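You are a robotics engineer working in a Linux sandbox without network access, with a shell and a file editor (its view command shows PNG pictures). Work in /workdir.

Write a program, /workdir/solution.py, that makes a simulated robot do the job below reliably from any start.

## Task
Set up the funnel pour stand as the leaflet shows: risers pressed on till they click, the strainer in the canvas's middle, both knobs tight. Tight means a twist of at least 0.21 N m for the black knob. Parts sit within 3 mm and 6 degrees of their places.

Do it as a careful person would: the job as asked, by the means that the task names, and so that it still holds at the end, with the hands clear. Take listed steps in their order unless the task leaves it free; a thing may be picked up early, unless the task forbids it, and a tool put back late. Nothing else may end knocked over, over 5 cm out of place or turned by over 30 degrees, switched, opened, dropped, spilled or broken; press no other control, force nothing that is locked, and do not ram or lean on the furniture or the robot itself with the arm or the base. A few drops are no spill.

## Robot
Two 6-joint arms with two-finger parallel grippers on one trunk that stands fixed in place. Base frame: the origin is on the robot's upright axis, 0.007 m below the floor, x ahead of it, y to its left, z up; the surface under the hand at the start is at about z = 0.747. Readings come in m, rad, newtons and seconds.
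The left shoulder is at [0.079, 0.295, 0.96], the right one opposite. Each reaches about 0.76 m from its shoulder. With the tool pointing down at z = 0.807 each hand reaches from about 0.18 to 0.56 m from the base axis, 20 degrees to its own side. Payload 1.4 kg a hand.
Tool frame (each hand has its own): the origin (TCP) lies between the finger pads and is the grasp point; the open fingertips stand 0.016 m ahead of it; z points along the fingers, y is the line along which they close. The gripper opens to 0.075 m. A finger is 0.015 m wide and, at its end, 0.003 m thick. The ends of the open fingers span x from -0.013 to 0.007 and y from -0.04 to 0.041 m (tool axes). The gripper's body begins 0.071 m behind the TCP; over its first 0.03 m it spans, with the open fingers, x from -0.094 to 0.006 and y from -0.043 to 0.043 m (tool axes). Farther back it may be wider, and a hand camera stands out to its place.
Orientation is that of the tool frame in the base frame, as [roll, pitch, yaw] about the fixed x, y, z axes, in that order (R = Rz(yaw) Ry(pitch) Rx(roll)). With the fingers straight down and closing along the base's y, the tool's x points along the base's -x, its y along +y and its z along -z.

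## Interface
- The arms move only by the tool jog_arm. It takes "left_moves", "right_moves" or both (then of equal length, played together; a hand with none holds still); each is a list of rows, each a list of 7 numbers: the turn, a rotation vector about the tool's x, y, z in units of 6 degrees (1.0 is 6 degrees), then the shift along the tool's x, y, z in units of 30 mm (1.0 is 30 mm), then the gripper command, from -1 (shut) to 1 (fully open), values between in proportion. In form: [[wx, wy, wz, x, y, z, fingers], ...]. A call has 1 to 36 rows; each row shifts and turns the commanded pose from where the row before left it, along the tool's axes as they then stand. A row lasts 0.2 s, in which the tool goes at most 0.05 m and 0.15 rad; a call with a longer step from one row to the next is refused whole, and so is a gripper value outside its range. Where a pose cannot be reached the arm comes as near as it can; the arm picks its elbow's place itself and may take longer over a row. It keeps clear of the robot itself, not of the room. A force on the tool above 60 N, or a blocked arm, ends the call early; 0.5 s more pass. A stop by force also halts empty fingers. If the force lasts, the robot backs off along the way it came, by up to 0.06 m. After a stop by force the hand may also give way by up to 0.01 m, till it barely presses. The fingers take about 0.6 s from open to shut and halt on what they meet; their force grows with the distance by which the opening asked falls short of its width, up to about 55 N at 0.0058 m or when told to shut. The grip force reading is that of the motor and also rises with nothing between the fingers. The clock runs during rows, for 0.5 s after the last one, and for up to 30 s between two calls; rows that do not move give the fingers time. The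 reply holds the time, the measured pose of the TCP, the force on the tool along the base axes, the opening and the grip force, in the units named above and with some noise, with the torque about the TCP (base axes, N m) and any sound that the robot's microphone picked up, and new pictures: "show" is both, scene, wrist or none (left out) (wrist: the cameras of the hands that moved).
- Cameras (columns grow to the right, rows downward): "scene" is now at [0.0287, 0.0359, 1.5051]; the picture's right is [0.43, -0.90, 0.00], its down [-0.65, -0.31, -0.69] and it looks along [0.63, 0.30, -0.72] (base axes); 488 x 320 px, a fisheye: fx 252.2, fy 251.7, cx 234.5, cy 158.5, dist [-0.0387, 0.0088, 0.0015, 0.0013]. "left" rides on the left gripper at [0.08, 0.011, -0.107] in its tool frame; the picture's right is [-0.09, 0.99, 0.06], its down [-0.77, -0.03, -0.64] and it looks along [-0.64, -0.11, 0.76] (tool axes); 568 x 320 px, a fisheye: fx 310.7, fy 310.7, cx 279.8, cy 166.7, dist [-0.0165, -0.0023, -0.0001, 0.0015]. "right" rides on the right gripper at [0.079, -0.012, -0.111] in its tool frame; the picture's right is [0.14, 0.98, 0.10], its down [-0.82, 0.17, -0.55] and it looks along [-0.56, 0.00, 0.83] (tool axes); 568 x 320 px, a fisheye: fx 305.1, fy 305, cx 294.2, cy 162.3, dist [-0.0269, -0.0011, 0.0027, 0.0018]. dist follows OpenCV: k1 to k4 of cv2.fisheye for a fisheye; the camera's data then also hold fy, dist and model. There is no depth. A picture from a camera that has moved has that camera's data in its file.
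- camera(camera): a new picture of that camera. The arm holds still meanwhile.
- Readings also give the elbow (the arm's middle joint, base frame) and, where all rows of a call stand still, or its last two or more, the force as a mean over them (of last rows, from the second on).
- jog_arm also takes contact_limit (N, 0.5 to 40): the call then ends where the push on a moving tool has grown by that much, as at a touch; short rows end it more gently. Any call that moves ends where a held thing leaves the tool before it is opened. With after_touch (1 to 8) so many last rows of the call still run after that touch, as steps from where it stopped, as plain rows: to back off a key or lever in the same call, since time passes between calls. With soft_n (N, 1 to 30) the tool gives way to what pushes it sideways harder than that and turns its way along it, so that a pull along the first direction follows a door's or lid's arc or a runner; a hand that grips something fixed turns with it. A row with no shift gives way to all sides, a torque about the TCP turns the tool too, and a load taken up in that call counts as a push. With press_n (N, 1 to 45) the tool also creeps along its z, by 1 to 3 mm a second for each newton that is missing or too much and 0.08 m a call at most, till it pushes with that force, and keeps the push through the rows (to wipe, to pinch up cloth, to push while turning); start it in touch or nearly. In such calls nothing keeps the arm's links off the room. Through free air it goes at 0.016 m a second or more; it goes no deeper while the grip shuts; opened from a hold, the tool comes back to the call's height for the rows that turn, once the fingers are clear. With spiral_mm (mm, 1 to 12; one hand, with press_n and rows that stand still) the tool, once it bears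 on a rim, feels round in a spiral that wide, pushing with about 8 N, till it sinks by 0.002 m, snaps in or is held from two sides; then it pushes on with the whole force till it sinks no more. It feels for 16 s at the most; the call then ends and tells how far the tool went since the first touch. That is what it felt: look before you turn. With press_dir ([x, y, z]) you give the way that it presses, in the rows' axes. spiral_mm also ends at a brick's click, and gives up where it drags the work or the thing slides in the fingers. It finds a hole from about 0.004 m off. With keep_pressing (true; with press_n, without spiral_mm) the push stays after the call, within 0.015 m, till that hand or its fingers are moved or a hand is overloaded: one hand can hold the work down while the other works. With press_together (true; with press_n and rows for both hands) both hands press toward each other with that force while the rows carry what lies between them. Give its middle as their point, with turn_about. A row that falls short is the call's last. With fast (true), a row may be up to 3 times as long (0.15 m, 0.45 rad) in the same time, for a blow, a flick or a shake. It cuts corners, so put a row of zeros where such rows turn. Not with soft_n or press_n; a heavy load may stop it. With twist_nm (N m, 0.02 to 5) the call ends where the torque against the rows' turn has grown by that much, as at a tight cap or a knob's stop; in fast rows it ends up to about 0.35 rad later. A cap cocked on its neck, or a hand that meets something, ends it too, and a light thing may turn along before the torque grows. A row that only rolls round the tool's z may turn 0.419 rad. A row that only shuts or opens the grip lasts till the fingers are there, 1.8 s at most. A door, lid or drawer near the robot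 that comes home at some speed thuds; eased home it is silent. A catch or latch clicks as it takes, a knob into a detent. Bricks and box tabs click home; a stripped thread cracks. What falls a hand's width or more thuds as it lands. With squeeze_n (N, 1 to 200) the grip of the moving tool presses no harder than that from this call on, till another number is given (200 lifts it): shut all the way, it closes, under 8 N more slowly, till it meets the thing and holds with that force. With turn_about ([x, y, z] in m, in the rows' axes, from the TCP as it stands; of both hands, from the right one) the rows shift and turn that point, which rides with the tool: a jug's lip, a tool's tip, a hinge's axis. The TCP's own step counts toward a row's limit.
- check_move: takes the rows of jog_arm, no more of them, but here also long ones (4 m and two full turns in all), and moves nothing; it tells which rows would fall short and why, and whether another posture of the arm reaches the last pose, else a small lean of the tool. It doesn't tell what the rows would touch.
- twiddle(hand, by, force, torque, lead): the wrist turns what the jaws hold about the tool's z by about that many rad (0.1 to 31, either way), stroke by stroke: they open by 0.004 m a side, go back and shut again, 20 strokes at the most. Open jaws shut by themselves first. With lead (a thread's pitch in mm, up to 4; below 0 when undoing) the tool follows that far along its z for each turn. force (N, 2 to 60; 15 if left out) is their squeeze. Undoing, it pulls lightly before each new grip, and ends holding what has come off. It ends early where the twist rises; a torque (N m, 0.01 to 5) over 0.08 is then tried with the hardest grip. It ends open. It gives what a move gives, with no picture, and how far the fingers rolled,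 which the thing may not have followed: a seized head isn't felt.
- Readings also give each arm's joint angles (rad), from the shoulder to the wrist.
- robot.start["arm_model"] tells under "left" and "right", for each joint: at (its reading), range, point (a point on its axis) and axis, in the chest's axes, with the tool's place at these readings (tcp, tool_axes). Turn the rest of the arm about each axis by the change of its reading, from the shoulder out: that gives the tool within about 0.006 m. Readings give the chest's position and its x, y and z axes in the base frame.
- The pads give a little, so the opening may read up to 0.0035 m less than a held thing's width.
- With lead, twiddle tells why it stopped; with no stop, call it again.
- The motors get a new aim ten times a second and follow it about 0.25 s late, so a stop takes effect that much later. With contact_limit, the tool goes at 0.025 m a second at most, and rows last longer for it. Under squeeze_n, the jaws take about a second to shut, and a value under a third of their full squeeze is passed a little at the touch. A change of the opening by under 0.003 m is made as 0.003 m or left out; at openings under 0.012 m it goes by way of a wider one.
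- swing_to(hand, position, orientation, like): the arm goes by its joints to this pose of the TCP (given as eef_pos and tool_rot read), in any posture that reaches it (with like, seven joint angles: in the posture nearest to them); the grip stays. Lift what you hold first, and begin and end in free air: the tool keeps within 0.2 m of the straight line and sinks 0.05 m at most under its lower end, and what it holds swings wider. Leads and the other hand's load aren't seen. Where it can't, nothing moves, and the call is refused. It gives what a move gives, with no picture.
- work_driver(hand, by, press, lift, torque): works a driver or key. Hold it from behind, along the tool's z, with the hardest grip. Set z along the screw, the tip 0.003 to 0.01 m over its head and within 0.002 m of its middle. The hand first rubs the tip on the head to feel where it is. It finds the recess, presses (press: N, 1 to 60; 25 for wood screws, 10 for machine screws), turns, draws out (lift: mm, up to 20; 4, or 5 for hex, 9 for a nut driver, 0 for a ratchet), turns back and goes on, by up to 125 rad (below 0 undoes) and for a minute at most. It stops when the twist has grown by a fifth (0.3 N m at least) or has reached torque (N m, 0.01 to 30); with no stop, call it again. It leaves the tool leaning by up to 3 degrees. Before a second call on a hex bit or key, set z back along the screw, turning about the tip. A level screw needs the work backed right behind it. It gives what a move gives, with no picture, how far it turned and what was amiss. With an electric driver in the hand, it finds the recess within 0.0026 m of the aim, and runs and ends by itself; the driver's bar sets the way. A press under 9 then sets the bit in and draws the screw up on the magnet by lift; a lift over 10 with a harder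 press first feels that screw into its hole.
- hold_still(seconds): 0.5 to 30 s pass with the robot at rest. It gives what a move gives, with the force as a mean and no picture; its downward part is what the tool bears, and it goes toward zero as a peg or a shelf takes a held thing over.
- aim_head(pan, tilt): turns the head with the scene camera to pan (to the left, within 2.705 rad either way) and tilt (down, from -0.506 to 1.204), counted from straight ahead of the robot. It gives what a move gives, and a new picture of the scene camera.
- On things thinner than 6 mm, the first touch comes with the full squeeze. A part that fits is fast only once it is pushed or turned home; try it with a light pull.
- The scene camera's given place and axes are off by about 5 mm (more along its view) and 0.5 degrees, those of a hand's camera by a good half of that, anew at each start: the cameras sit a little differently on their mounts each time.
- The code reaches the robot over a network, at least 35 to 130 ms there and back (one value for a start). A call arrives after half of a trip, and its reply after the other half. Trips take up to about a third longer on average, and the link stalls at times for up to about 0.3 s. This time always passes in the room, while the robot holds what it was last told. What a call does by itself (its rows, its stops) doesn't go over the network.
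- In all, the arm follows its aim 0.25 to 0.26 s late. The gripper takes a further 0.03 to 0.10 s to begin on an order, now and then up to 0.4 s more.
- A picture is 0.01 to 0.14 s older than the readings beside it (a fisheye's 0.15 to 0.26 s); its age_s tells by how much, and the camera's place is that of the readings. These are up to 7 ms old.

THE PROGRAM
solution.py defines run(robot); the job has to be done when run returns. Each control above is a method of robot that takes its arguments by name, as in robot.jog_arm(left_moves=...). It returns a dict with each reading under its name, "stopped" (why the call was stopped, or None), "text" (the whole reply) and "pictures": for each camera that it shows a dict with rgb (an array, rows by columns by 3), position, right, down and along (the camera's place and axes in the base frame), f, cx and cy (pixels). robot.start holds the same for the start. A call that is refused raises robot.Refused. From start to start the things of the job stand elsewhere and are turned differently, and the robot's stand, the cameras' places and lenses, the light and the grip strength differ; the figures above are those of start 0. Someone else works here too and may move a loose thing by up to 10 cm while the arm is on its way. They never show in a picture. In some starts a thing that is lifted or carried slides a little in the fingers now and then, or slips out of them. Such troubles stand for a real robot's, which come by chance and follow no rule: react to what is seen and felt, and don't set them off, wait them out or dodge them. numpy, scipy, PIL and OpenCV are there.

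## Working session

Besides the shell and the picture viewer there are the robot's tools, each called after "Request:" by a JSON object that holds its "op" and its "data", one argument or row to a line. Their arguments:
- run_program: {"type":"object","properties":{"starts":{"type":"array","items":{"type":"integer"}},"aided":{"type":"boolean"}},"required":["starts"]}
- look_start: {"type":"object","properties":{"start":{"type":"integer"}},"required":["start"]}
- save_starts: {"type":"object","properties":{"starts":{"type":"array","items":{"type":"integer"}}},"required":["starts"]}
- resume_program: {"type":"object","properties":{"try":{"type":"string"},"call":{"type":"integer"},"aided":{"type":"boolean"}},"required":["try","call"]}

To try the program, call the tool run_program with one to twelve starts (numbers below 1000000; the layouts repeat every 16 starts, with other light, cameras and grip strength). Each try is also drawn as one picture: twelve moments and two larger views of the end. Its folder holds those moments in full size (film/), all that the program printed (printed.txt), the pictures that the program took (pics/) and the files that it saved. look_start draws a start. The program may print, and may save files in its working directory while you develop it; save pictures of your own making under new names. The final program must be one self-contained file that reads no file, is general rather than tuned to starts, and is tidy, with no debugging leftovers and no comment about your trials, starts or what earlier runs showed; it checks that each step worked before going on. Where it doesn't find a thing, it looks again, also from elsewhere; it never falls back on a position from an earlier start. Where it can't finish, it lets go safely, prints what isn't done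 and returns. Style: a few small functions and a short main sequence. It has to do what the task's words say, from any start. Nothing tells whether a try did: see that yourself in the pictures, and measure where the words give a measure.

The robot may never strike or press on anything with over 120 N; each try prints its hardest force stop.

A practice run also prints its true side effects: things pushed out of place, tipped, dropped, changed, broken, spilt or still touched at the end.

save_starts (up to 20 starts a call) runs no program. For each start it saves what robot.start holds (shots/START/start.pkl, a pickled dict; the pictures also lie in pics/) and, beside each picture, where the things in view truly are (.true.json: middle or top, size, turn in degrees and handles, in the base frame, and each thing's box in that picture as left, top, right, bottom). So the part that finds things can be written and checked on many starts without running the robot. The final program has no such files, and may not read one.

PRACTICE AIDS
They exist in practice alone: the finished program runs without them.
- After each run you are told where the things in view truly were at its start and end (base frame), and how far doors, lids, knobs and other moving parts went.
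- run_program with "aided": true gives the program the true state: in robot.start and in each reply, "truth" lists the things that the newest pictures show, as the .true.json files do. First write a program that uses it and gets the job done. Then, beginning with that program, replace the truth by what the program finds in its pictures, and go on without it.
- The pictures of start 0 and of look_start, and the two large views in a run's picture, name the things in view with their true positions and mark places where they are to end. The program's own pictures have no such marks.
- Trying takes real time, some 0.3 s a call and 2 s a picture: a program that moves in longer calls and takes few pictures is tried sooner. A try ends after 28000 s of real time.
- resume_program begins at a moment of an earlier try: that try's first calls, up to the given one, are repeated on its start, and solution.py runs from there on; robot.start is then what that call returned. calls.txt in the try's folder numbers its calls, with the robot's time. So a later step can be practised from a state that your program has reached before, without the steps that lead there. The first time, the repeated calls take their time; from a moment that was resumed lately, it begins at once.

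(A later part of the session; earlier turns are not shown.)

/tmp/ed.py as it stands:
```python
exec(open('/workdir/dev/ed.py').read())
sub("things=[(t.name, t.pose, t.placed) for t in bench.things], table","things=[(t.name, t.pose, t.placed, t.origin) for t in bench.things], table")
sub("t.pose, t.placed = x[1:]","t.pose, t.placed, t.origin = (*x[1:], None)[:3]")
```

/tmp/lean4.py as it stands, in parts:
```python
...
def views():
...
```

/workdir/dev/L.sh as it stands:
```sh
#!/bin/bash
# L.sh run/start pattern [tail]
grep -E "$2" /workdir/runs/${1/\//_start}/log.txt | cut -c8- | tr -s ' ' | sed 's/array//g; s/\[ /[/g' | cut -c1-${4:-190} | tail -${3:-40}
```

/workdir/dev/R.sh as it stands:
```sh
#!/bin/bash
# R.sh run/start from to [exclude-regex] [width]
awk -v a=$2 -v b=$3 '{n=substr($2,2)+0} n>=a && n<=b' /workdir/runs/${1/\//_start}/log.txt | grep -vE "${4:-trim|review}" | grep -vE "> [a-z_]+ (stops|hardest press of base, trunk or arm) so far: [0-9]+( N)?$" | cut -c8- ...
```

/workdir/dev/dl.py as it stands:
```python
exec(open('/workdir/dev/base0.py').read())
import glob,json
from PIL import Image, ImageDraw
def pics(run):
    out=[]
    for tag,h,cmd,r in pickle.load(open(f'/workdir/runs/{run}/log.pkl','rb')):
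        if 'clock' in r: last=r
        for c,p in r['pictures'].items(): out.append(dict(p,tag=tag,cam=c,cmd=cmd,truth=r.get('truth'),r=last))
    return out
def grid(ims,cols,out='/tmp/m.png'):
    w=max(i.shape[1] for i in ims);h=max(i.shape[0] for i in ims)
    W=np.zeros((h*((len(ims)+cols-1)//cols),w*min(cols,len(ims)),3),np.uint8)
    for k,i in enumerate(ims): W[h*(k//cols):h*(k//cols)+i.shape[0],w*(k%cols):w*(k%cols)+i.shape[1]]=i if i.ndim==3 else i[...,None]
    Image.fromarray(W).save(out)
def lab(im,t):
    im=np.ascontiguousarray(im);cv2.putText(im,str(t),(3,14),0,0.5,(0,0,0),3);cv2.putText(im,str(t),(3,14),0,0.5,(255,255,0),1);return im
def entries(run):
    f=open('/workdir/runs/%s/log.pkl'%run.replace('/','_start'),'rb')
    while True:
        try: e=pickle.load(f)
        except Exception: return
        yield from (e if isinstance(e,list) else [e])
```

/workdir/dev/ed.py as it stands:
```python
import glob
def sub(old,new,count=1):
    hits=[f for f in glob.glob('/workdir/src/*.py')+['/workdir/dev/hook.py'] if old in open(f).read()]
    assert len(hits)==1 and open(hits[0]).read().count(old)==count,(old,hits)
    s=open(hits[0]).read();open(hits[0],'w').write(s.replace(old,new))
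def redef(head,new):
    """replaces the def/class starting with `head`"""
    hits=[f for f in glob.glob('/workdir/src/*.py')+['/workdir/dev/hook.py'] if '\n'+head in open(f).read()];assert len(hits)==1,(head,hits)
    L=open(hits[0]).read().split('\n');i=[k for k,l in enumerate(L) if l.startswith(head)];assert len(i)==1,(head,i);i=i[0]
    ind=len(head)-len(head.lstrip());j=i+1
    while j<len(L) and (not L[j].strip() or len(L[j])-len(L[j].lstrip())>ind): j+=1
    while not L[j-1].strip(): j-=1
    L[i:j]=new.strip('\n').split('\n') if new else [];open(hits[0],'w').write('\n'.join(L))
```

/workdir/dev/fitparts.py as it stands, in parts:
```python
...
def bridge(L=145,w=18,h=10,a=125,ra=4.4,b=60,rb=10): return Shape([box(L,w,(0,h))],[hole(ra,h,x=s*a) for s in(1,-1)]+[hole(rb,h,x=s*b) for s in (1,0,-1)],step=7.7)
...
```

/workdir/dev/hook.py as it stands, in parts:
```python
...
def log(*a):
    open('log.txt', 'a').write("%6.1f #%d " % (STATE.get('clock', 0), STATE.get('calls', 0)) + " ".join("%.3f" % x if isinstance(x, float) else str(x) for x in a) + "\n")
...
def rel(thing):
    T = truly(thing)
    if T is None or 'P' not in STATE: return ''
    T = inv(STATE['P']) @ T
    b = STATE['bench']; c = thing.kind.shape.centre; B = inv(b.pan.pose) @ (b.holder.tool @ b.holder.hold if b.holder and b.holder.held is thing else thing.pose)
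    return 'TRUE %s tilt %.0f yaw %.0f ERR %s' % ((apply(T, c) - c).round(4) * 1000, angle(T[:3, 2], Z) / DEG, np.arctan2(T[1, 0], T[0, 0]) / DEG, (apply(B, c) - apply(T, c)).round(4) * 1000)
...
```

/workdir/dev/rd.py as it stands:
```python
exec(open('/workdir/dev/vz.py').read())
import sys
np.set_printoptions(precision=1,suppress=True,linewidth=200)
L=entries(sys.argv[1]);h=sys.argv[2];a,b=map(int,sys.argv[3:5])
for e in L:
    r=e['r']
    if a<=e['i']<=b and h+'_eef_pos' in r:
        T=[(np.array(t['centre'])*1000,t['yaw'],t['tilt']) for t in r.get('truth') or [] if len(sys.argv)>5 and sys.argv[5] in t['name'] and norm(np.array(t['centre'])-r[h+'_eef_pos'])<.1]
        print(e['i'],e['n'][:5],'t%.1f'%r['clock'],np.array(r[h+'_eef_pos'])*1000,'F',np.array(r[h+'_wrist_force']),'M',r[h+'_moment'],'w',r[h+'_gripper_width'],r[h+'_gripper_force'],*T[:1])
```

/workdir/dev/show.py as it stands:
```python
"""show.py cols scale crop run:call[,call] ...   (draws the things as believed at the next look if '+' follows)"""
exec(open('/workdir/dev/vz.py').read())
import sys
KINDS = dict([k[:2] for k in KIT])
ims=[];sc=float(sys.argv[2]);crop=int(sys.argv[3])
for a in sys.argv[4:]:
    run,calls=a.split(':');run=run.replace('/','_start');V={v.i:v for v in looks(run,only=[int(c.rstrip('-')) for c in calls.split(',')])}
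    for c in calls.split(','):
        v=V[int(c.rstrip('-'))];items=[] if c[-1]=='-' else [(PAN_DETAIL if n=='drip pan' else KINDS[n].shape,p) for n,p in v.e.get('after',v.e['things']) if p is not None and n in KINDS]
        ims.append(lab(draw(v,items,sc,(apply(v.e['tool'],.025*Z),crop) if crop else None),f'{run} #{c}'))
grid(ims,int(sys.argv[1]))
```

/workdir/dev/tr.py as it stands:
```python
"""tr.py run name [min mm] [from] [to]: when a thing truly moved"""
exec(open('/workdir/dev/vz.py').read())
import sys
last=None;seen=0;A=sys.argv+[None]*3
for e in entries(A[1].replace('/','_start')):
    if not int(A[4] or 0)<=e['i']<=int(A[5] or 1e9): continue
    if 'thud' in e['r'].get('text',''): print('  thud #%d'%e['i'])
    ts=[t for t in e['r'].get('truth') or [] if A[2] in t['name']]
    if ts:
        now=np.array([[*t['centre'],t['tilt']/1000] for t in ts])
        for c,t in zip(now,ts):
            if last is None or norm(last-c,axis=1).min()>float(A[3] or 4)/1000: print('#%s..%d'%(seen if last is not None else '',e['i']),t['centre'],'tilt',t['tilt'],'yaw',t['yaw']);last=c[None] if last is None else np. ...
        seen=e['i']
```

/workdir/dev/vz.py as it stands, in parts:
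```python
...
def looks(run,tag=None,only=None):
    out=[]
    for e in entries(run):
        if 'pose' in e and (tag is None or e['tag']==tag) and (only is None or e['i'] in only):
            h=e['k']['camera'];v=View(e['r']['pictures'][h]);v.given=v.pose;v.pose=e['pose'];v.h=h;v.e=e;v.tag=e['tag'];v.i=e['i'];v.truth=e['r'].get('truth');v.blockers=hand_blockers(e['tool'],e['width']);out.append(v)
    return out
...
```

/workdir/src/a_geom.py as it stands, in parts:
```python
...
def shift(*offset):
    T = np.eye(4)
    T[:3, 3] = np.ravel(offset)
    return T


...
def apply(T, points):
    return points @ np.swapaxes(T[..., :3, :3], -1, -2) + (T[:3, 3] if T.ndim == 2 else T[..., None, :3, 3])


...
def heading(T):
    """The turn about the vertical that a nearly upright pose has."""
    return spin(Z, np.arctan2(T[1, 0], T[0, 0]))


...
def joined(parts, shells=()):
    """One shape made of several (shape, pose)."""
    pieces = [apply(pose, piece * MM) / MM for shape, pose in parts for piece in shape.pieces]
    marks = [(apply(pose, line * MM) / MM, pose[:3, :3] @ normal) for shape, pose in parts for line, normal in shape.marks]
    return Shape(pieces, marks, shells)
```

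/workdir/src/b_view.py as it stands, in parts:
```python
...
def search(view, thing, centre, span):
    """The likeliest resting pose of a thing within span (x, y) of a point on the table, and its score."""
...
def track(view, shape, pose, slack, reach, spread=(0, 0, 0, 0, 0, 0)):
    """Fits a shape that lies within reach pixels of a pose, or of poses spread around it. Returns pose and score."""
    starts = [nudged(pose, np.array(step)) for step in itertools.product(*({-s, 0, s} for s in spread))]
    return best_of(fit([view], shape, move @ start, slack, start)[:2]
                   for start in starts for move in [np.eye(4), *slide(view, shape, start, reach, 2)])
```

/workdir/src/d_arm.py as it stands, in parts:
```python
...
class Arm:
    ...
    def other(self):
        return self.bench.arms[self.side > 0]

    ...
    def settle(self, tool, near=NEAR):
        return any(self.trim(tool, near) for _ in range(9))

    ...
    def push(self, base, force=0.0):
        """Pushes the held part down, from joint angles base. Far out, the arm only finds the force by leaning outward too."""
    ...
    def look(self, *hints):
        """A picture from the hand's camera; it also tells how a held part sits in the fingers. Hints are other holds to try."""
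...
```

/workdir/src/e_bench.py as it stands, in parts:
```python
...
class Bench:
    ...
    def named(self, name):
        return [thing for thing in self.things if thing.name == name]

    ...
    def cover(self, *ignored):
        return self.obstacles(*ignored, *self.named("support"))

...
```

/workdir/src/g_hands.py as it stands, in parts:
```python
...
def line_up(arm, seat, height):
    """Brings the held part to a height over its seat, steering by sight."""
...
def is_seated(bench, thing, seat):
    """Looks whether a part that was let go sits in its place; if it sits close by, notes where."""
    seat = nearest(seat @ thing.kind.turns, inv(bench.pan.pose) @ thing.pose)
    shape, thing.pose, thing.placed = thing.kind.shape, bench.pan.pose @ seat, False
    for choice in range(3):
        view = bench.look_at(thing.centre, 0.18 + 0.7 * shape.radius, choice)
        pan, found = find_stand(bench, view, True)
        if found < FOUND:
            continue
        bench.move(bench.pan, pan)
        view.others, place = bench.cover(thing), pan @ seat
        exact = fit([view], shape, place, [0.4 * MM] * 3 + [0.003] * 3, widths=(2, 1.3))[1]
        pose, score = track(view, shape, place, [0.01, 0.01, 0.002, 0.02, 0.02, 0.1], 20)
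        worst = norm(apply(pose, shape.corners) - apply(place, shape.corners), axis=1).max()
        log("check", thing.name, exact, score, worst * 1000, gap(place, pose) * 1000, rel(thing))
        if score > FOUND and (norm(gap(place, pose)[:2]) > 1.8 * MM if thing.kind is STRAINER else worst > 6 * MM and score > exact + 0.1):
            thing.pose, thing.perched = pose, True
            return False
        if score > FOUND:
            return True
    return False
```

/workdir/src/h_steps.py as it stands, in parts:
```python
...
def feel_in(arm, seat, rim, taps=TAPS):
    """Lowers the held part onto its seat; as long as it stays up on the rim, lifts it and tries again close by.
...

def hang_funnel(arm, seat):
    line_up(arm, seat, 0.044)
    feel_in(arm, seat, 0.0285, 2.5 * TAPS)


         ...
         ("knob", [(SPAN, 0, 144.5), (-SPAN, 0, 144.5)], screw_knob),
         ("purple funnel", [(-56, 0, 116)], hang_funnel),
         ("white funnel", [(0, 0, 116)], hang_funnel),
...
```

```bash
cd /workdir && cat > /tmp/lean5.py <<'E'
__name__='x';exec(open('/tmp/lean4.py').read())
R={}
for d,v,pan,parts in views():
    if d['type']!='side':continue
    bp=[p for n,s,p in parts if n=='bridge'][0]
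    for name,base,tilt in [('shape.008',PAN.shape,.008),('shape.012',PAN.shape,.012),('fine.008',joined([(PAN_DETAIL,UPRIGHT)],[PAN_RIM]),.008)]:
        v.others=[(s,pan@p) for n,s,p in parts if n!='drip pan']
        pb,sb=track(v,base,pan,[.01,.01,.004,tilt,tilt,.03],12)
        v.others=[(s,pan@p) for n,s,p in parts if n!='bridge']
        pt,st=track(v,BRIDGE.shape,pb@bp,[.004,.004,.0003,.001,.001,.004],12)
        R.setdefault(name,[]).append((gap(pb@bp,pt)[:3]@pb[:3,1]*1000-d['true'][1],sb,st))
for k in R:
    r=np.array(R[k]);ok=r[:,1:].min(1)>.32;print(k,ok.sum(),'mean %.2f sd %.2f'%(r[ok,0].mean(),r[ok,0].std()));print(r.T)
E
python3 /tmp/lean5.py; dev/L.sh 058/50 "check purple" 10 200
```

```text
shape.008 32 mean -0.30 sd 0.95
[[-1.15 -1.8  -1.77 -1.02 -0.52 -0.86 -0.84 -0.52  1.02 -0.3  -0.53  0.34  2.26  1.44  1.85  0.28 -0.58 -0.02 -0.62  0.    0.36 -1.05 -0.78 -0.5  -0.21 -0.94 -1.07 -0.86 -0.01  0.31 -1.91 -0.65
   0.13]
 [ 0.51  0.5   0.53  0.    0.52  0.51  0.55  0.51  0.55  0.51  0.52  0.51  0.55  0.57  0.53  0.51  0.43  0.42  0.55  0.51  0.49  0.48  0.56  0.53  0.51  0.55  0.56  0.5   0.51  0.59  0.49  0.53
   0.52]
 [ 0.58  0.52  0.49  0.    0.41  0.51  0.57  0.63  0.55  0.52  0.52  0.56  0.6   0.62  0.48  0.46  0.53  0.5   0.56  0.52  0.49  0.54  0.54  0.56  0.54  0.57  0.52  0.55  0.53  0.57  0.56  0.61
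   0.61]]
shape.012 32 mean -0.28 sd 0.83
[[-0.94 -1.63 -1.69 -1.02 -0.49 -0.74 -0.44  0.11  0.67 -0.52 -0.84  0.5   1.91  0.96  1.31 -0.1  -0.79  0.09 -0.41  0.1   0.38 -0.76 -0.3  -0.51 -0.15 -0.9  -1.21 -0.68 -0.46  0.11 -2.02 -0.11
   0.67]
 [ 0.51  0.5   0.53  0.    0.51  0.51  0.55  0.51  0.55  0.51  0.53  0.51  0.55  0.57  0.53  0.52  0.43  0.43  0.56  0.51  0.49  0.48  0.56  0.53  0.51  0.55  0.56  0.5   0.51  0.59  0.5   0.53
   0.53]
 [ 0.58  0.52  0.49  0.    0.41  0.51  0.57  0.63  0.55  0.52  0.52  0.56  0.6   0.62  0.48  0.46  0.53  0.5   0.57  0.52  0.49  0.53  0.54  0.56  0.54  0.57  0.52  0.56  0.53  0.57  0.56  0.61
   0.61]]
fine.008 32 mean -0.27 sd 0.94
[[-1.1  -1.96 -1.81 -1.02 -0.86 -0.93 -0.91 -0.46  0.94 -0.31  0.17  0.37  2.53  1.54  1.61  0.32 -0.51 -0.45 -0.67 -0.02  0.33 -1.31 -0.84 -0.39 -0.16 -0.93 -0.77 -1.07 -0.16  0.24 -0.57 -0.56
   0.27]
 [ 0.51  0.51  0.53  0.    0.5   0.51  0.55  0.5   0.55  0.51  0.53  0.5   0.54  0.56  0.54  0.51  0.42  0.43  0.55  0.51  0.49  0.47  0.56  0.53  0.51  0.55  0.54  0.49  0.51  0.59  0.48  0.53
   0.53]
 [ 0.58  0.52  0.49  0.    0.4   0.51  0.58  0.63  0.55  0.52  0.55  0.56  0.61  0.62  0.49  0.46  0.53  0.5   0.56  0.52  0.49  0.54  0.54  0.56  0.54  0.57  0.52  0.56  0.53  0.57  0.56  0.6
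   0.61]]
#1782 check purple funnel 0.409 0.532 6.742 [1.5 0.7 -3.7 5.1 20.6 112.5] TRUE [-55.1 -0.1 115. ] tilt 0 yaw -19 ERR [1. -5.1 -3.9]
#1833 check purple funnel 0.390 0.522 7.189 [1.5 0.3 -3.4 -3.7 19.2 -155.6] TRUE [-56.1 -1.1 115. ] tilt 0 yaw -6 ERR [-3.6 -3.5 -4.1]
#1882 check purple funnel 0.395 0.524 6.035 [1.9 0.9 -4.1 10.4 21.3 -52.4] TRUE [-55.2 -2.1 115. ] tilt 1 yaw -5 ERR [1.1 -3.5 -5.1]
#1942 check purple funnel 0.387 0.490 6.529 [0.8 1.2 -2.7 -3.7 20. -153.8] TRUE [-55.1 -1.1 115. ] tilt 0 yaw 3 ERR [0.3 0.4 0.6]
#2005 check purple funnel 0.367 0.484 6.351 [0.6 0.6 -3.1 -1.2 19.7 -160.9] TRUE [-56.1 -0.1 115. ] tilt 0 yaw 18 ERR [-3.8 -5.2 -1.7]
#2062 check purple funnel 0.384 0.524 6.549 [1.6 1.4 -3.3 7.2 19.8 -121.5] TRUE [-55.1 -1.1 115. ] tilt 0 yaw 21 ERR [0.9 -4.2 -3.8]
#2210 check purple funnel 0.065 0.221 18.130 [-6.4 -16.6 -0.7 3.7 1.6 4.7] TRUE [-55.7 7.9 38. ] tilt 70 yaw 4 ERR [2.5 -4.8 77.7]
#2213 check purple funnel 0.066 0.156 24.406 [-20. 12.2 -0.6 -2.5 -13.8 -3.8] TRUE [-55.7 7.9 38. ] tilt 70 yaw 4 ERR [1.4 -6.8 76.8]
#2216 check purple funnel 0.065 0.159 24.376 [-20. 12.3 -0.8 -2.3 -12.5 -4.4] TRUE [-55.7 7.9 38. ] tilt 70 yaw 4 ERR [1.5 -6.6 77.2]
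```

```bash
cd /workdir && cat > /tmp/seat.py <<'E'
exec(open('/workdir/dev/vz.py').read())
import sys,re
KINDS=dict([k[:2] for k in KIT]);np.set_printoptions(precision=1,suppress=True,linewidth=200)
rows=[]
for d in sorted(glob.glob('/workdir/runs/05[5-8]_start*'))[int(sys.argv[1])::2]:
    run=d.split('/')[-1];L=open(d+'/log.txt').read()
    C={int(c):(n,t) for c,n,t in re.findall(r'#(\d+) check (\w+ funnel) .*?(TRUE.*?tilt \d+|$)',L,re.M)}
    if not C:continue
    for v in looks(run,only=list(C)):
        name=C[v.i][0];T=v.e['things'];pan=dict(T)['drip pan']
        parts=[(n,KINDS[n].detail,inv(pan)@p) for n,p in T if n in KINDS and p is not None and (abs((inv(pan)@p)[:2,3])<[.14,.07]).all()]
        v.others=[(s,pan@p) for n,s,p in parts if n==name]
        pan2,found=track(v,joined([x[1:] for x in parts if x[0]!=name]),shift(*pan[:2,3],v.e['table'])@heading(pan),STANDING,12,(.014,.014,0,0,0,0))
        place=pan2@inv(pan)@dict(T)[name];v.others=[(s,pan2@p) for n,s,p in parts if n!=name];o=[]
        for shape in FUNNEL.shape,FUNNEL.detail:
            exact = fit([v], shape, place, [0.4 * MM] * 3 + [0.003] * 3, widths=(2, 1.3))[1]
            pose, score = track(v, shape, place, [0.01, 0.01, 0.002, 0.02, 0.02, 0.002], 20)
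            o+=[exact,score,norm(apply(pose-place,shape.corners),axis=1).max()*1000]
        if max(o[2],o[5])>3.5 or min(o[1],o[4])<.42: print(run,v.i,name[:4],'%.2f %.2f %.1f | %.2f %.2f %.1f'%tuple(o),C[v.i][1],flush=True)
        rows.append(o)
print(len(rows),np.median(rows,axis=0)*100)
E
(python3 /tmp/seat.py 0 > /tmp/l0.txt 2>&1 & python3 /tmp/seat.py 1 > /tmp/l1.txt 2>&1; wait); cat /tmp/l0.txt /tmp/l1.txt
```

```text
055_start12 1647 purp 0.48 0.59 4.3 | 0.53 0.56 2.5 TRUE [-57.   1. 115.] tilt 0
055_start12 1792 teal 0.49 0.64 4.3 | 0.57 0.60 2.8 TRUE [ 55.   2. 115.] tilt 1
055_start3 1494 purp 0.36 0.51 6.8 | 0.42 0.46 3.0 TRUE [-57.   1. 115.] tilt 0
055_start3 1543 purp 0.36 0.48 3.9 | 0.48 0.53 3.2 TRUE [-56.   1. 115.] tilt 0
055_start8 1387 purp 0.37 0.59 4.4 | 0.50 0.55 3.0 TRUE [-57.   0. 115.] tilt 0
056_start1 1578 purp 0.35 0.44 5.0 | 0.47 0.51 2.9 TRUE [-57.3  -0.  115. ] tilt 0
056_start1 1624 whit 0.44 0.47 4.0 | 0.50 0.48 1.6 TRUE [ -2.    0.2 115. ] tilt 0
056_start1 1673 teal 0.55 0.65 3.8 | 0.57 0.60 2.2 TRUE [ 55.3   0.2 115. ] tilt 0
056_start13 1440 purp 0.35 0.55 9.1 | 0.44 0.48 3.5 TRUE [-55.   1. 115.] tilt 0
056_start13 1483 purp 0.35 0.52 5.4 | 0.45 0.49 3.6 TRUE [-54.   1. 115.] tilt 0
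056_start22 1541 purp 0.41 0.53 5.2 | 0.42 0.47 2.5 TRUE [-56.    1.4 116. ] tilt 0
056_start22 1642 teal 0.47 0.59 4.1 | 0.51 0.53 2.1 TRUE [ 56.9   1.4 116. ] tilt 0
056_start28 1794 purp 0.07 0.16 15.2 | 0.08 0.11 13.9 TRUE [ 47. 134. -18.] tilt 71
056_start28 1797 purp 0.09 0.15 8.9 | 0.10 0.15 8.4 TRUE [ 47. 134. -18.] tilt 71
056_start28 1800 purp 0.05 0.19 13.9 | 0.04 0.19 14.3 TRUE [ 47. 134. -18.] tilt 71
057_start28 1689 purp 0.53 0.55 4.3 | 0.54 0.54 1.0 TRUE [-57.  -1. 115.] tilt 0
058_start26 1793 purp 0.45 0.55 4.9 | 0.50 0.52 2.1 TRUE [-55.1   1.4 115. ] tilt 0
058_start26 1902 teal 0.56 0.60 3.9 | 0.57 0.58 1.9 TRUE [ 57.    2.2 115. ] tilt 0
058_start49 1796 purp 0.39 0.36 3.0 | 0.44 0.48 4.2 TRUE [-57.1   2.  115. ] tilt 0
058_start55 1823 purp 0.36 0.50 5.7 | 0.48 0.53 3.5 TRUE [-58.1   0.1 115. ] tilt 0
058_start55 1875 purp 0.34 0.47 5.5 | 0.46 0.51 3.5 TRUE [-56.9   0.9 115. ] tilt 0
058_start55 1922 purp 0.42 0.51 5.1 | 0.51 0.53 3.1 TRUE [-57.1  -0.1 115. ] tilt 0
058_start59 1547 purp 0.45 0.53 4.9 | 0.51 0.53 3.0 TRUE [-55.9   3.9 115. ] tilt 1
058_start62 1427 teal 0.51 0.55 4.1 | 0.57 0.59 1.8 TRUE [ 56.   -1.5 115. ] tilt 0
65 [ 52.6  58.3 301.2  54.5  56.4 191.1]
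056_start14 1396 purp 0.38 0.56 5.8 | 0.47 0.51 2.9 TRUE [-56.5  -0.7 115. ] tilt 0
056_start2 1934 purp 0.08 0.23 15.5 | 0.09 0.21 15.1 TRUE [-46.7 -37.7  56. ] tilt 180
056_start2 1938 purp 0.07 0.19 12.3 | 0.07 0.19 13.5 TRUE [-46.7 -37.7  56. ] tilt 180
056_start2 1942 purp 0.14 0.18 10.1 | 0.10 0.16 6.3 TRUE [-46.7 -37.7  56. ] tilt 180
056_start31 1637 teal 0.49 0.60 3.8 | 0.53 0.56 2.7 TRUE [ 55.2   1.7 115. ] tilt 0
056_start7 1804 purp 0.48 0.58 6.0 | 0.55 0.58 2.7 TRUE [-55.7   1.7 115. ] tilt 0
057_start35 1774 purp 0.11 0.20 3.1 | 0.10 0.19 6.8 TRUE [-62.9  -4.1  55. ] tilt 0
057_start35 1869 purp 0.09 0.17 13.2 | 0.08 0.20 14.0 TRUE [-52.1   6.1  55. ] tilt 0
057_start35 1872 purp 0.05 0.26 19.3 | 0.06 0.19 11.2 TRUE [-52.1   6.1  55. ] tilt 0
057_start35 1875 purp 0.09 0.26 5.2 | 0.09 0.22 5.3 TRUE [-52.1   6.1  55. ] tilt 0
057_start40 1681 whit 0.57 0.58 3.9 | 0.59 0.59 1.0 TRUE [ -0.9   2.  115. ] tilt 1
058_start40 1735 purp 0.40 0.52 5.0 | 0.51 0.55 3.0 TRUE [-58.   1. 115.] tilt 0
058_start50 1782 purp 0.41 0.52 5.4 | 0.50 0.53 2.8 TRUE [-55.1  -0.1 115. ] tilt 0
058_start50 1833 purp 0.39 0.50 5.6 | 0.50 0.55 3.0 TRUE [-56.1  -1.1 115. ] tilt 0
058_start50 1882 purp 0.40 0.53 6.0 | 0.50 0.52 2.7 TRUE [-55.2  -2.1 115. ] tilt 1
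058_start50 1942 purp 0.39 0.47 5.1 | 0.51 0.54 3.0 TRUE [-55.1  -1.1 115. ] tilt 0
058_start50 2005 purp 0.37 0.46 4.8 | 0.49 0.52 2.9 TRUE [-56.1  -0.1 115. ] tilt 0
058_start50 2062 purp 0.38 0.52 5.8 | 0.48 0.54 2.7 TRUE [-55.1  -1.1 115. ] tilt 0
058_start50 2210 purp 0.07 0.22 18.0 | 0.10 0.23 18.6 TRUE [-55.7   7.9  38. ] tilt 70
058_start50 2213 purp 0.08 0.18 24.2 | 0.08 0.20 27.7 TRUE [-55.7   7.9  38. ] tilt 70
058_start50 2216 purp 0.08 0.16 21.8 | 0.09 0.18 9.7 TRUE [-55.7   7.9  38. ] tilt 70
058_start57 2052 teal 0.46 0.53 5.4 | 0.52 0.53 2.8 TRUE [ 55.1  -0.2 115. ] tilt 0
058_start60 1751 purp 0.45 0.54 5.8 | 0.52 0.56 3.4 TRUE [-56.   1. 115.] tilt 0
058_start60 1802 purp 0.44 0.59 5.0 | 0.54 0.58 2.9 TRUE [-56.   1. 115.] tilt 0
058_start60 1941 teal 0.50 0.60 4.2 | 0.58 0.61 2.4 TRUE [ 56.  -0. 115.] tilt 0
058_start63 1749 teal 0.52 0.59 3.6 | 0.57 0.60 2.7 TRUE [ 55.3   0.7 115. ] tilt 0
55 [ 47.6  55.6 343.7  52.6  55.6 236.4]
```

```bash
cd /workdir && python3 - <<'E'
exec(open('dev/ed.py').read())
sub("shape, thing.pose, thing.placed = thing.kind.shape, bench.pan.pose @ seat, False","shape, thing.pose, thing.placed = thing.kind.detail, bench.pan.pose @ seat, False")
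sub("[0.01, 0.01, 0.002, 0.02, 0.02, 0.1], 20)","[0.01, 0.01, 0.002, 0.02, 0.02, 0.002 if thing.kind.sides == ROUND else 0.1], 20)")
sub(", 0, 116)]",", 0, 115)]",3)
redef('def hang_funnel(','''
def straighten_frame(arm):
    """The frame has play in its sockets. The hand draws it upright by the part that it holds, while the other hand watches."""
    bench, (bridge,) = arm.bench, arm.bench.named("bridge")
    for _ in range(4):
        arm.push(arm.q)
        view = arm.other.look()
        view.others = bench.cover(bench.pan)
        pan, found = track(view, PAN.shape, bench.pan.pose, RESTING, 12)
        view.others, upright = bench.cover(bridge), pan @ inv(bench.pan.pose) @ bridge.pose
        pose, score = track(view, BRIDGE.shape, upright, [0.004, 0.004, 0.0003, 0.001, 0.001, 0.004], 12)
        sway = gap(upright, pose)[:3] @ pan[:3, 1]
        log("sway", found, score, sway * 1000, rel(bridge), rel(arm.held))
        if min(found, score) < FOUND or not MM < abs(sway) < 7 * MM:
            return
        arm.settle(shift(-sway.clip(-2 * MM, 2 * MM) * pan[:3, 1]) @ arm.tool, NEAR * [0.7, 0.7, 1, 1, 1, 1])


def hang_funnel(arm, seat):
    line_up(arm, seat, 0.045)
    feel_in(arm, seat, 0.0295, 2.5 * TAPS)
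    straighten_frame(arm)
''')
E
dev/L.sh 058/55 "plan white|SETBACK|DONE|locate white|check|gripped" 22 210; echo; dev/R.sh 058/63 610 640 'trim|review' 200
```

```text
#1922 DONE purple funnel TRUE [-57.1 -0.1 115. ] tilt 0 yaw -122 ERR [1.1 0.1 1. ]
#1951 locate white funnel 0.304 (([0.3, 0.1, 1.4]), ([0., 0., 1.]))
#1955 locate white funnel 0.303 (([65.4, -13.4, -18.5]), ([-0.9, 0.3, 0.3]))
#1983 locate white funnel 0.361 (([-40.2, 27.5, 21. ]), ([0., -0., 1.]))
#1987 locate white funnel 0.303 (([58.5, -22.5, -21.1]), ([-0.8, 0.6, 0.3]))
#2015 locate white funnel 0.310 (([3. , -3.3, -1.1]), ([0., -0., 1.]))
#2019 locate white funnel 0.487 (([2.4, -3.5, 0.3]), ([0., -0., 1.]))
#2019 plan white funnel take [1.9 inf] put [2.6 10.7] total 10.827 spot 28 arm 0 grip 7 1.940 [0.9 0. -0.4] [-0. -0.1 -1. ] [0.4 -0.4 0.8]
#2029 gripped 0.046 0.045
#2031 plan white funnel take [0. inf] put [2.6 10.7] total 8.887 spot 28 arm 0 grip 33 0.000 [0.9 -0.2 -0.4] [-0. 0.1 -1. ] [0.4 -0.4 0.8]
#2048 locate white funnel 0.281 (([-2.8, -5. , 8.5]), ([-0. , 0.9, 0.3]))
#2051 locate white funnel 0.274 (([-2.3, -5.6, 8.5]), ([-0.1, 0.9, 0.3]))
#2078 locate white funnel 0.297 (([0.1, 0. , -0. ]), ([-0. , 0.9, 0.3]))
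#2081 locate white funnel 0.383 (([0.4, -0.5, -0. ]), ([-0.1, 0.9, 0.3]))
#2081 plan white funnel take [0. inf] put [2.6 10.7] total 2.888 spot 0 arm 0 grip 21 0.337 [0. -0.6 -0.8] [0.1 0.6 -0.8] [0.6 -0.1 0.9]
#2092 gripped 0.046 0.044
#2094 plan white funnel take [0. inf] put [2.6 10.7] total 2.551 spot 0 arm 0 grip 21 0.000 [0.1 -0.6 -0.8] [0.1 0.6 -0.8] [0.6 -0.1 0.9]
#2129 check white funnel 0.505 0.570 2.696 [-0.3 1.2 -2.3 -1.3 2.9 0.4] TRUE [-2.2 -0.6 115. ] tilt 0 yaw -31 ERR [3.3 0.1 2.6]
#2129 DONE white funnel TRUE [-2.2 -0.6 115. ] tilt 0 yaw -31 ERR [2.2 0.6 1. ]
#2143 gripped 0.046 0.045
#2184 check teal funnel 0.526 0.576 2.489 [0.4 0.6 -2.3 0.5 1. 5.7] TRUE [53.9 -0.3 115. ] tilt 0 yaw 29 ERR [0.3 -0.3 0.3]
#2184 DONE teal funnel TRUE [53.9 -0.3 115. ] tilt 0 yaw 29 ERR [2.1 0.3 1. ]

#613 refit strainer 0.567 [1.3 -5.2 -2.8 2.1 12.4 -163. ]
#616 refit strainer 0.586 [-0.6 3.4 -0.4 3.1 6. -49. ]
#627 at grasp [24.2 -6. 19. 40.7 62.7 -29.9]
#628 gripped 0.051 0.000
#628 SETBACK strainer the fingers missed the strainer
#634 stand 0.578 0.578 [-2.7 2.6 1.7 6.1 -3.5 -3.7] False
#637 locate strainer 0.584 (([-7.9, 11.8, 0.9]), ([-0., -0., 1.]))
#637 plan strainer take [5.2 inf] put [1.2 0. ] total 9.353 spot 0 arm 0 grip 3 5.232 [0.6 0.1 -0.8] [0.6 0.1 -0.8] [0.5 0.1 0.8]
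#640 refit strainer 0.555 [1.4 2. -1. -3.7 15.4 -29.2]
```

```bash
cd /workdir && dev/R.sh 058/35 1700 1745 'trim|review|hold ' 200; dev/R.sh 058/35 706 720 'trim|review' 200
```

```text
#1708 anchor 0.328 [-25.3 -0.1 10.6 6.6 2.9 -19. ]
#1708 side 0.535 [3.9 -18.7 19.6 -1.9 180. -2. ]
#1708 cross [-61.7 1.1 146.7] [0.4 0.4 -0.8] 0.000 TRUE [-65. 1.9 143. ] tilt 11 yaw 45 ERR [8.8 2. 3.1]
#1709 anchor 0.565 [-1.4 -7.3 2.6 1.5 6.6 0.6]
#1709 cross [-70. 0.9 144.3] [-0.2 -0. -1. ] 7.083 TRUE [-65. 1.9 143. ] tilt 11 yaw 45 ERR [2.9 -0.1 8.9]
#1709 line [-10.5 -0.3 36.2 -61.4 132.7 16.3]
#1719 anchor 0.501 [-22.6 -0.1 4.4 -0.7 -14. 21. ]
#1719 side 0.229 [26.3 -15.6 24.4 -6. 745.7 -2.6]
#1720 anchor 0.430 [4. 1. 8.8 2.6 8.8 -14.5]
#1720 cross [-53.1 -9.6 153.4] [-0.1 0. -1. ] 0.000 TRUE [-66.8 -12.2 153. ] tilt 1 yaw 44 ERR [13.7 2.3 0.4]
#1720 line [2.9 -9.6 37.4 6.4 0.5 7.1]
#1730 anchor 0.218 [-24.8 0. -1.3 6.7 6.2 -18.4]
#1730 side 0.238 [1.9 -6.2 -6.7 -1.8 125. -1.7]
#1731 anchor 0.437 [19.4 3.5 -0.6 5. -24.2 1.4]
#1731 cross [-50. -10. 161.3] [-0.1 0. -1. ] 0.000 TRUE [-58.9 -7. 152. ] tilt 1 yaw 44 ERR [10.2 -4.7 9.3]
#1731 line [6. -10. 45.3 52.2 40.3 0.6]
#1740 SETBACK purple funnel the purple funnel doesn't get over its place
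#707 hooked TRUE [-0.3 15. 64.5] tilt 32 yaw 89 ERR [-1.4 -1.4 -0.7] 0.017 [-7.7 -2.3 -11.7] [0. 0.]
#708 hooked TRUE [1.9 6. 55.5] tilt 19 yaw 92 ERR [1.4 -9.5 -13.1] 0.020 [-3.3 2.5 -6.8] [0. 0.]
#709 hooked TRUE [1. 1. 46.5] tilt 8 yaw 91 ERR [-0.8 -15.7 -25.1] 0.022 [-4.9 -0.1 -2.4] [0. 0.]
#710 > jog_arm stopped in row 9 (right hand): the held thing left the tool
#711 hooked TRUE [-2. -1. 37.5] tilt 0 yaw 90 ERR [0.7 -55.1 -19.5] 0.000 [1. -1.1 0.5] [-3. -1.]
#715 TIGHT 4.490 (2, 0, ([-0.1, -0. ]), '-0.009 0/86 apart 0.037 berth 0.070')
#719 anchor 0.623 [3.2 -4.3 2.1 0.3 0.8 -0.4]
#719 check canvas 0.605 0.682 3.982 [-0.6 1.3 -2.3 -15.2 -1.8 -2.7] TRUE [-2. -1. 37.5] tilt 0 yaw 90 ERR [-2.3 -2.3 4. ]
#719 DONE canvas TRUE [-2. -1. 37.5] tilt 0 yaw 90 ERR [2. 1. 1.]
#719 SNAP canvas
```

```bash
cd /workdir && dev/R.sh 058/63 608 628 'review' 200; python3 dev/tr.py 058/63 strainer 2 600 660; dev/R.sh 058/35 1660 1700 'trim|review' 200; grep -h "at grasp" runs/05[5-8]_*/log.txt | python3 -c "
import sys,re,numpy as np
M=np.array([[float(x) for x in re.search(r'\[(.*)\]',l).group(1).split()] for l in sys.stdin]);n=np.linalg.norm(M[:,:3],axis=1);print(len(n),np.sort(n)[-15:].round(1))"
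```

```text
#608 locate strainer 0.603 (([-0.4, 0.7, -1.4]), ([-0., 0., 1.]))
#608 plan strainer take [3.5 inf] put [1.2 0. ] total 9.171 spot 0 arm 0 grip 3 5.051 [0.6 0. -0.8] [0.6 0.1 -0.8] [0.5 0.1 0.8]
#613 refit strainer 0.567 [1.3 -5.2 -2.8 2.1 12.4 -163. ]
#616 refit strainer 0.586 [-0.6 3.4 -0.4 3.1 6. -49. ]
#619 trim (1, 1, 1) [13.4 2.5 -4.5 10.1 -12.2 2.9] [12.1 5.6 9.9] [-1.8 2.8 -7.4 6.1 -1.3 -1.3]
#620 trim (1, 1, 1) [12.1 5.6 9.9 8.8 -22. 0. ] [12.3 6.3 10. ] [-1.7 2.8 -7.4 6. 1.1 -1.1]
#621 trim (1, 1, 1) [12.3 6.3 10. 11.6 -23.7 -2.4] [11.6 6.1 8.7] [-1.6 2.8 -7.1 5.8 1.3 1.2]
#622 trim (1, 1, 1) [11.6 6.1 8.7 10.3 -21.2 -2.2] [12.7 6.6 10. ] [-1.5 2.4 -5.9 4.6 1.4 1.4]
#623 trim (1, 1, 1) [12.7 6.6 10. 12.5 -26.5 -1.4] [12.8 6.7 10.3] [-1.4 2.4 -5.9 4.6 1.5 1.4]
#624 trim (1, 1, 1) [12.8 6.7 10.3 12.8 -26.7 -0.5] [9.1 5.1 5.2] [-1.3 2.8 -6.9 6.3 1.5 1.3]
#625 trim (1, 1, 1) [9.1 5.1 5.2 4.6 -9.3 1.7] [12.3 6.8 9.7] [-1.2 2.1 -4.7 3.8 1.4 1.2]
#626 trim (1, 1, 1) [12.3 6.8 9.7 12.9 -24.2 2.1] [12.1 6.8 9.9] [-1.1 2. -4.3 3.6 1.3 1.1]
#627 trim (1, 1, 1) [12.1 6.8 9.9 12.4 -23.5 2.8] [-7.6 -3.3 -30.8] [-1. 1.1 -5.9 3.7 -0.9 -0.9]
#627 at grasp [24.2 -6. 19. 40.7 62.7 -29.9]
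#628 gripped 0.051 0.000
#628 SETBACK strainer the fingers missed the strainer
#..600 [0.633, -0.049, 0.756] tilt 0 yaw -64.0
#627..628 [0.637, -0.024, 0.756] tilt 2 yaw -57.0
#630..631 [0.627, -0.036, 0.756] tilt 0 yaw -74.0
#649..650 [0.63, -0.034, 0.798] tilt 0 yaw -74.0
#651..652 [0.467, 0.085, 0.84] tilt 1 yaw -69.0
#652..653 [0.466, 0.085, 0.838] tilt 1 yaw -69.0
#657..658 [0.47, 0.08, 0.821] tilt 1 yaw -70.0
#658..659 [0.472, 0.083, 0.822] tilt 1 yaw -70.0
#659..660 [0.472, 0.08, 0.822] tilt 1 yaw -70.0
#1665 locate purple funnel 0.645 (([3.1, 1.6, -0.8]), ([0., -0., 1.]))
#1665 plan purple funnel take [0. 1.6] put [1.2 0. ] total 2.133 spot 0 arm 0 grip 21 0.409 [-0.4 -0.4 -0.8] [-0.3 0.5 -0.8] [0.4 0.1 0.9]
#1671 refit purple funnel 0.682 [-8.9 8.7 -8.1 -1. 5.1 43.4]
#1674 refit purple funnel 0.742 [1.5 0.9 1.2 -0.2 0.2 -0.1]
#1678 at grasp [-1.2 -0.3 1.6 -13.9 -13. -0.1]
#1679 gripped 0.046 0.044
#1681 hold 0.389 [3.2 0.1 -8.9 -4.1 -43. 3.2]
#1681 plan purple funnel take [0. inf] put [1.2 0. ] total 1.275 spot 0 arm 0 grip 33 0.000 [-0.3 -0.6 -0.8] [-0.3 0.6 -0.8] [0.4 0.1 0.9]
#1681 SNAP holding purple funnel
#1683 watch 81 0 2.133 2.133 0.146
#1686 anchor 0.518 [2. 0.8 -1.2 0.2 -10.1 15.1]
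#1686 side 0.556 [4.6 -13.1 13.1 -2.3 78.4 -1.6]
#1686 cross [-59.1 -15.2 169.6] [0.5 0.4 -0.8] 0.000 TRUE [-61.7 -18.1 173. ] tilt 4 yaw 44 ERR [5.2 4. -3.5]
#1687 hold 0.715 [0.5 -0. -0.2 0.8 -17.2 -0.3]
#1687 anchor 0.593 [0.4 -5.8 -4.3 1.6 11.6 -19.7]
#1687 cross [-64.9 -19.2 174.1] [-0.1 0. -1. ] 0.289 TRUE [-61.7 -18.1 173. ] tilt 4 yaw 44 ERR [-0.6 -0.2 3.8]
#1687 line [-8.3 -19.2 60.9 -27. 62.6 -16.9]
#1697 anchor 0.510 [-17.2 5.9 -0.5 0.2 -12.9 -0.6]
#1697 side 0.327 [-14.6 -18.1 -19.7 -3.3 -587.5 -4.9]
#1697 cross [-23.3 18.1 166.9] [0.6 0.5 -0.7] 0.000 TRUE [-62.8 -11.1 156. ] tilt 2 yaw 45 ERR [24.4 19.2 5.5]
#1698 hold 0.471 [4.9 0.6 12. -10.3 360.4 -7.9]
#1698 anchor 0.326 [12.2 -2.5 0.6 -6.5 5.2 -17.4]
#1698 cross [-34.5 -0.4 159.9] [0. 0.1 -1. ] 36.827 TRUE [-62.8 -11.1 156. ] tilt 2 yaw 45 ERR [21.3 7.7 26.4]
#1698 line [19.8 1.6 67.3 153.8 -163.2 -10.4]
1057 [ 4.2  4.4  5.   6.   6.   6.4  7.5  8.5  9.3 10.8 14.5 19.4 20.4 20.9
 31.3]
```

```bash
cd /workdir && cat > /tmp/gm.py <<'E'
exec(open('/workdir/dev/vz.py').read())
import re
np.set_printoptions(precision=2,suppress=True,linewidth=200)
rows=[]
for d in sorted(glob.glob('/workdir/runs/05[6-8]_start*')):
    run=d.split('/')[-1];L=open(d+'/log.txt').read()
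    C={int(m.group(1)):(norm([float(x) for x in m.group(2).split()[:3]]),re.findall(r'plan (\w+).*arm (\d)',L[:m.start()])[-1],m.group(3)) for m in re.finditer(r'#(\d+) at grasp \[(.*?)\](?=[\s\S]*?gripped (.*))',L)}
    for e in entries(run):
        if e['i'] in C:
            n,(name,arm),g=C[e['i']];q=np.delete(e['r'][('right','left')[int(arm)]+'_joint angles'],2);rows.append((q[2],n,run,e['i'],name,q,g))
rows.sort(key=lambda r:r[0])
for k,r in enumerate(rows):
    if k<22 or r[1]>5:print('%.2f %.1f'%r[:2],*r[2:])
E
python3 /tmp/gm.py; python3 dev/rd.py 058_start63 right 616 628 | cut -c1-200
```

```text
0.28 14.5 056_start28 1989 purple [0.02 1.51 0.28 1.01 1.09 1.59] 0.051 0.046
0.28 31.3 058_start63 627 strainer [0.46 1.43 0.28 0.84 1.92 0.53] 0.051 0.000
0.29 1.1 057_start26 1991 teal [-0.12  1.57  0.29  0.26  1.64 -0.29] 0.055 0.047
0.34 1.5 056_start7 1333 knob [-0.18  1.48  0.34  0.7   1.54 -0.03] 0.029 0.000
0.37 9.3 056_start28 1877 purple [ 0.13  1.46  0.37  0.59  0.96 -0.29] 0.057 0.050
0.41 6.4 057_start50 1755 white [ 0.03  1.44  0.41  0.56  1.54 -0.37] 0.055 0.041
0.45 0.6 058_start26 1168 knob [ 0.07  1.42  0.45  0.61  1.42 -0.22] 0.029 0.029
0.48 2.0 057_start50 1782 white [ 0.01  1.41  0.48  0.5   1.52 -0.38] 0.048 0.040
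0.52 1.4 058_start57 1269 knob [-0.1   1.39  0.52  0.67  1.89  0.36] 0.029 0.029
0.56 10.8 057_start26 1429 knob [0.09 1.35 0.56 0.48 1.65 0.07] 0.031 0.000
0.58 0.7 057_start50 1919 white [-0.02  1.37  0.58  0.44  1.49 -0.4 ] 0.047 0.034
0.58 1.3 057_start26 1463 knob [0.1  1.36 0.58 0.46 1.64 0.04] 0.031 0.031
0.59 1.2 057_start50 1663 white [-0.11  1.39  0.59  0.43  0.94 -0.82] 0.048 0.015
0.59 0.7 057_start50 1848 white [-0.01  1.36  0.59  0.46  1.51 -0.39] 0.046 0.033
0.60 1.4 057_start55 1818 knob [-0.17  1.38  0.6   0.46  1.42 -0.54] 0.033 0.032
0.60 0.9 058_start63 648 strainer [0.46 1.33 0.6  0.61 1.77 0.3 ] 0.051 0.050
0.60 0.7 057_start50 1896 white [-0.04  1.36  0.6   0.45  1.35 -0.55] 0.048 0.035
0.61 0.8 057_start50 1825 white [-0.01  1.36  0.61  0.43  1.5  -0.39] 0.046 0.035
0.66 0.8 057_start41 1666 knob [-0.1   1.32  0.66  0.56  1.9   0.39] 0.029 0.029
0.66 1.4 057_start50 1873 white [-0.02  1.33  0.66  0.4   1.5  -0.4 ] 0.046 0.034
0.66 1.8 056_start7 1364 knob [-0.19  1.33  0.66  0.53  1.45 -0.11] 0.029 0.029
0.66 1.3 058_start50 1896 purple [ 0.79  1.15  0.66  1.15  2.42 -1.8 ] 0.046 0.045
1.17 6.0 058_start50 714 strainer [-0.44  1.    1.17  0.83  0.91 -1.29] 0.051 0.051
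1.97 20.9 056_start28 882 bridge [ 0.72  0.58  1.97  0.28  1.55 -0.71] 0.037 0.036
1.97 20.4 057_start28 785 bridge [ 0.73  0.58  1.97  0.28  1.57 -0.73] 0.037 0.036
2.06 8.5 058_start49 346 riser [ 0.43  0.64  2.06  0.51  1.87 -1.37] 0.039 0.039
2.10 19.4 057_start40 822 bridge [ 0.73  0.51  2.1   0.23  1.56 -0.83] 0.037 0.036
2.62 5.0 058_start35 792 post [-0.01  0.22  2.62  0.27  1.95  1.44] 0.019 0.019
617 jog_a t1188.0 [624.4 -51.3 786. ] F [-9.5 -5.6  1.9] M [0.09, -0.05, 0.12] w 0.0674 0.1
618 jog_a t1189.4 [620.9 -55.4 773.1] F [1.2 1.5 1.9] M [-0.03, 0.0, -0.11] w 0.0674 0.0
619 jog_a t1190.8 [622.1 -58.3 758.8] F [-5.1 -2.5  2.7] M [0.06, -0.11, -0.1] w 0.0674 0.1
620 jog_a t1192.4 [622.5 -58.9 760.7] F [-5.5 -1.1  2.3] M [0.1, -0.06, -0.02] w 0.0674 0.0
621 jog_a t1194.0 [623.2 -59.  761.9] F [-4.7 -1.6  3.2] M [0.03, -0.06, 0.08] w 0.0674 0.1
622 jog_a t1195.5 [621.7 -59.8 758.9] F [-1.5 -0.2  4.5] M [0.14, 0.05, 0.16] w 0.0674 0.1
623 jog_a t1197.1 [621.9 -59.7 758.6] F [-0.2  1.2  1.9] M [0.12, -0.03, 0.12] w 0.0674 0.1
624 jog_a t1198.7 [626.3 -57.9 765.9] F [-4.  -1.8  2.5] M [0.1, -0.04, 0.15] w 0.0674 0.1
625 jog_a t1200.2 [622.2 -60.2 759.2] F [-1.7 -0.3  2.6] M [0.04, -0.02, 0.11] w 0.0674 0.0
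626 jog_a t1201.8 [622.4 -60.1 759. ] F [-2.1  0.3  3.2] M [0.15, 0.0, 0.14] w 0.0674 0.0
627 jog_a t1204.0 [642.2 -49.3 800.8] F [ 2.6  1.4 -1.8] M [-0.09, 0.08, -0.12] w 0.0674 0.0
628 jog_a t1209.7 [636.2 -52.1 784.7] F [ 0.9  0.6 -1.9] M [-0.03, 0.04, 0.01] w 0.0 22.6
```

```bash
cd /workdir && python3 dev/show.py 3 1 0 058/55:1951-,1955-,1983-,2019-,2048-,2081-; grep -h "locate white" runs/05[6-8]_*/log.txt | awk '{print $6}' | sort -n | tr '\n' ' '
```

```text
0.078 0.083 0.176 0.177 0.177 0.180 0.181 0.187 0.190 0.191 0.197 0.201 0.210 0.212 0.213 0.216 0.225 0.227 0.228 0.235 0.235 0.240 0.240 0.242 0.245 0.250 0.257 0.274 0.277 0.278 0.281 0.283 0.292 0.294 0.297 0.302 0.303 0.303 0.303 0.304 0.304 0.310 0.321 0.323 0.323 0.325 0.329 0.331 0.332 0.336 0.337 0.344 0.352 0.353 0.354 0.359 0.361 0.363 0.374 0.375 0.377 0.383 0.386 0.398 0.399 0.400 0.400 0.400 0.402 0.412 0.414 0.415 0.416 0.417 0.421 0.422 0.423 0.428 0.430 0.430 0.431 0.433 0.433 0.434 0.434 0.435 0.436 0.437 0.439 0.439 0.440 0.441 0.442 0.445 0.446 0.448 0.448 0.449 0.449 0.450 0.451 0.451 0.452 0.454 0.458 0.464 0.469 0.469 0.472 0.472 0.473 0.474 0.476 0.479 0.481 0.481 0.481 0.486 0.487 0.487 0.489 0.494 0.495 0.495 0.500 0.500 0.503 0.503 0.513 0.513 0.517 0.524 0.532 0.533 0.541 0.550 0.556 0.564 0.569 0.576 0.583 0.588 0.594 0.600 0.603 0.606 0.609 0.610 0.620 0.634 0.639 0.647 0.652 0.653 0.667 
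```

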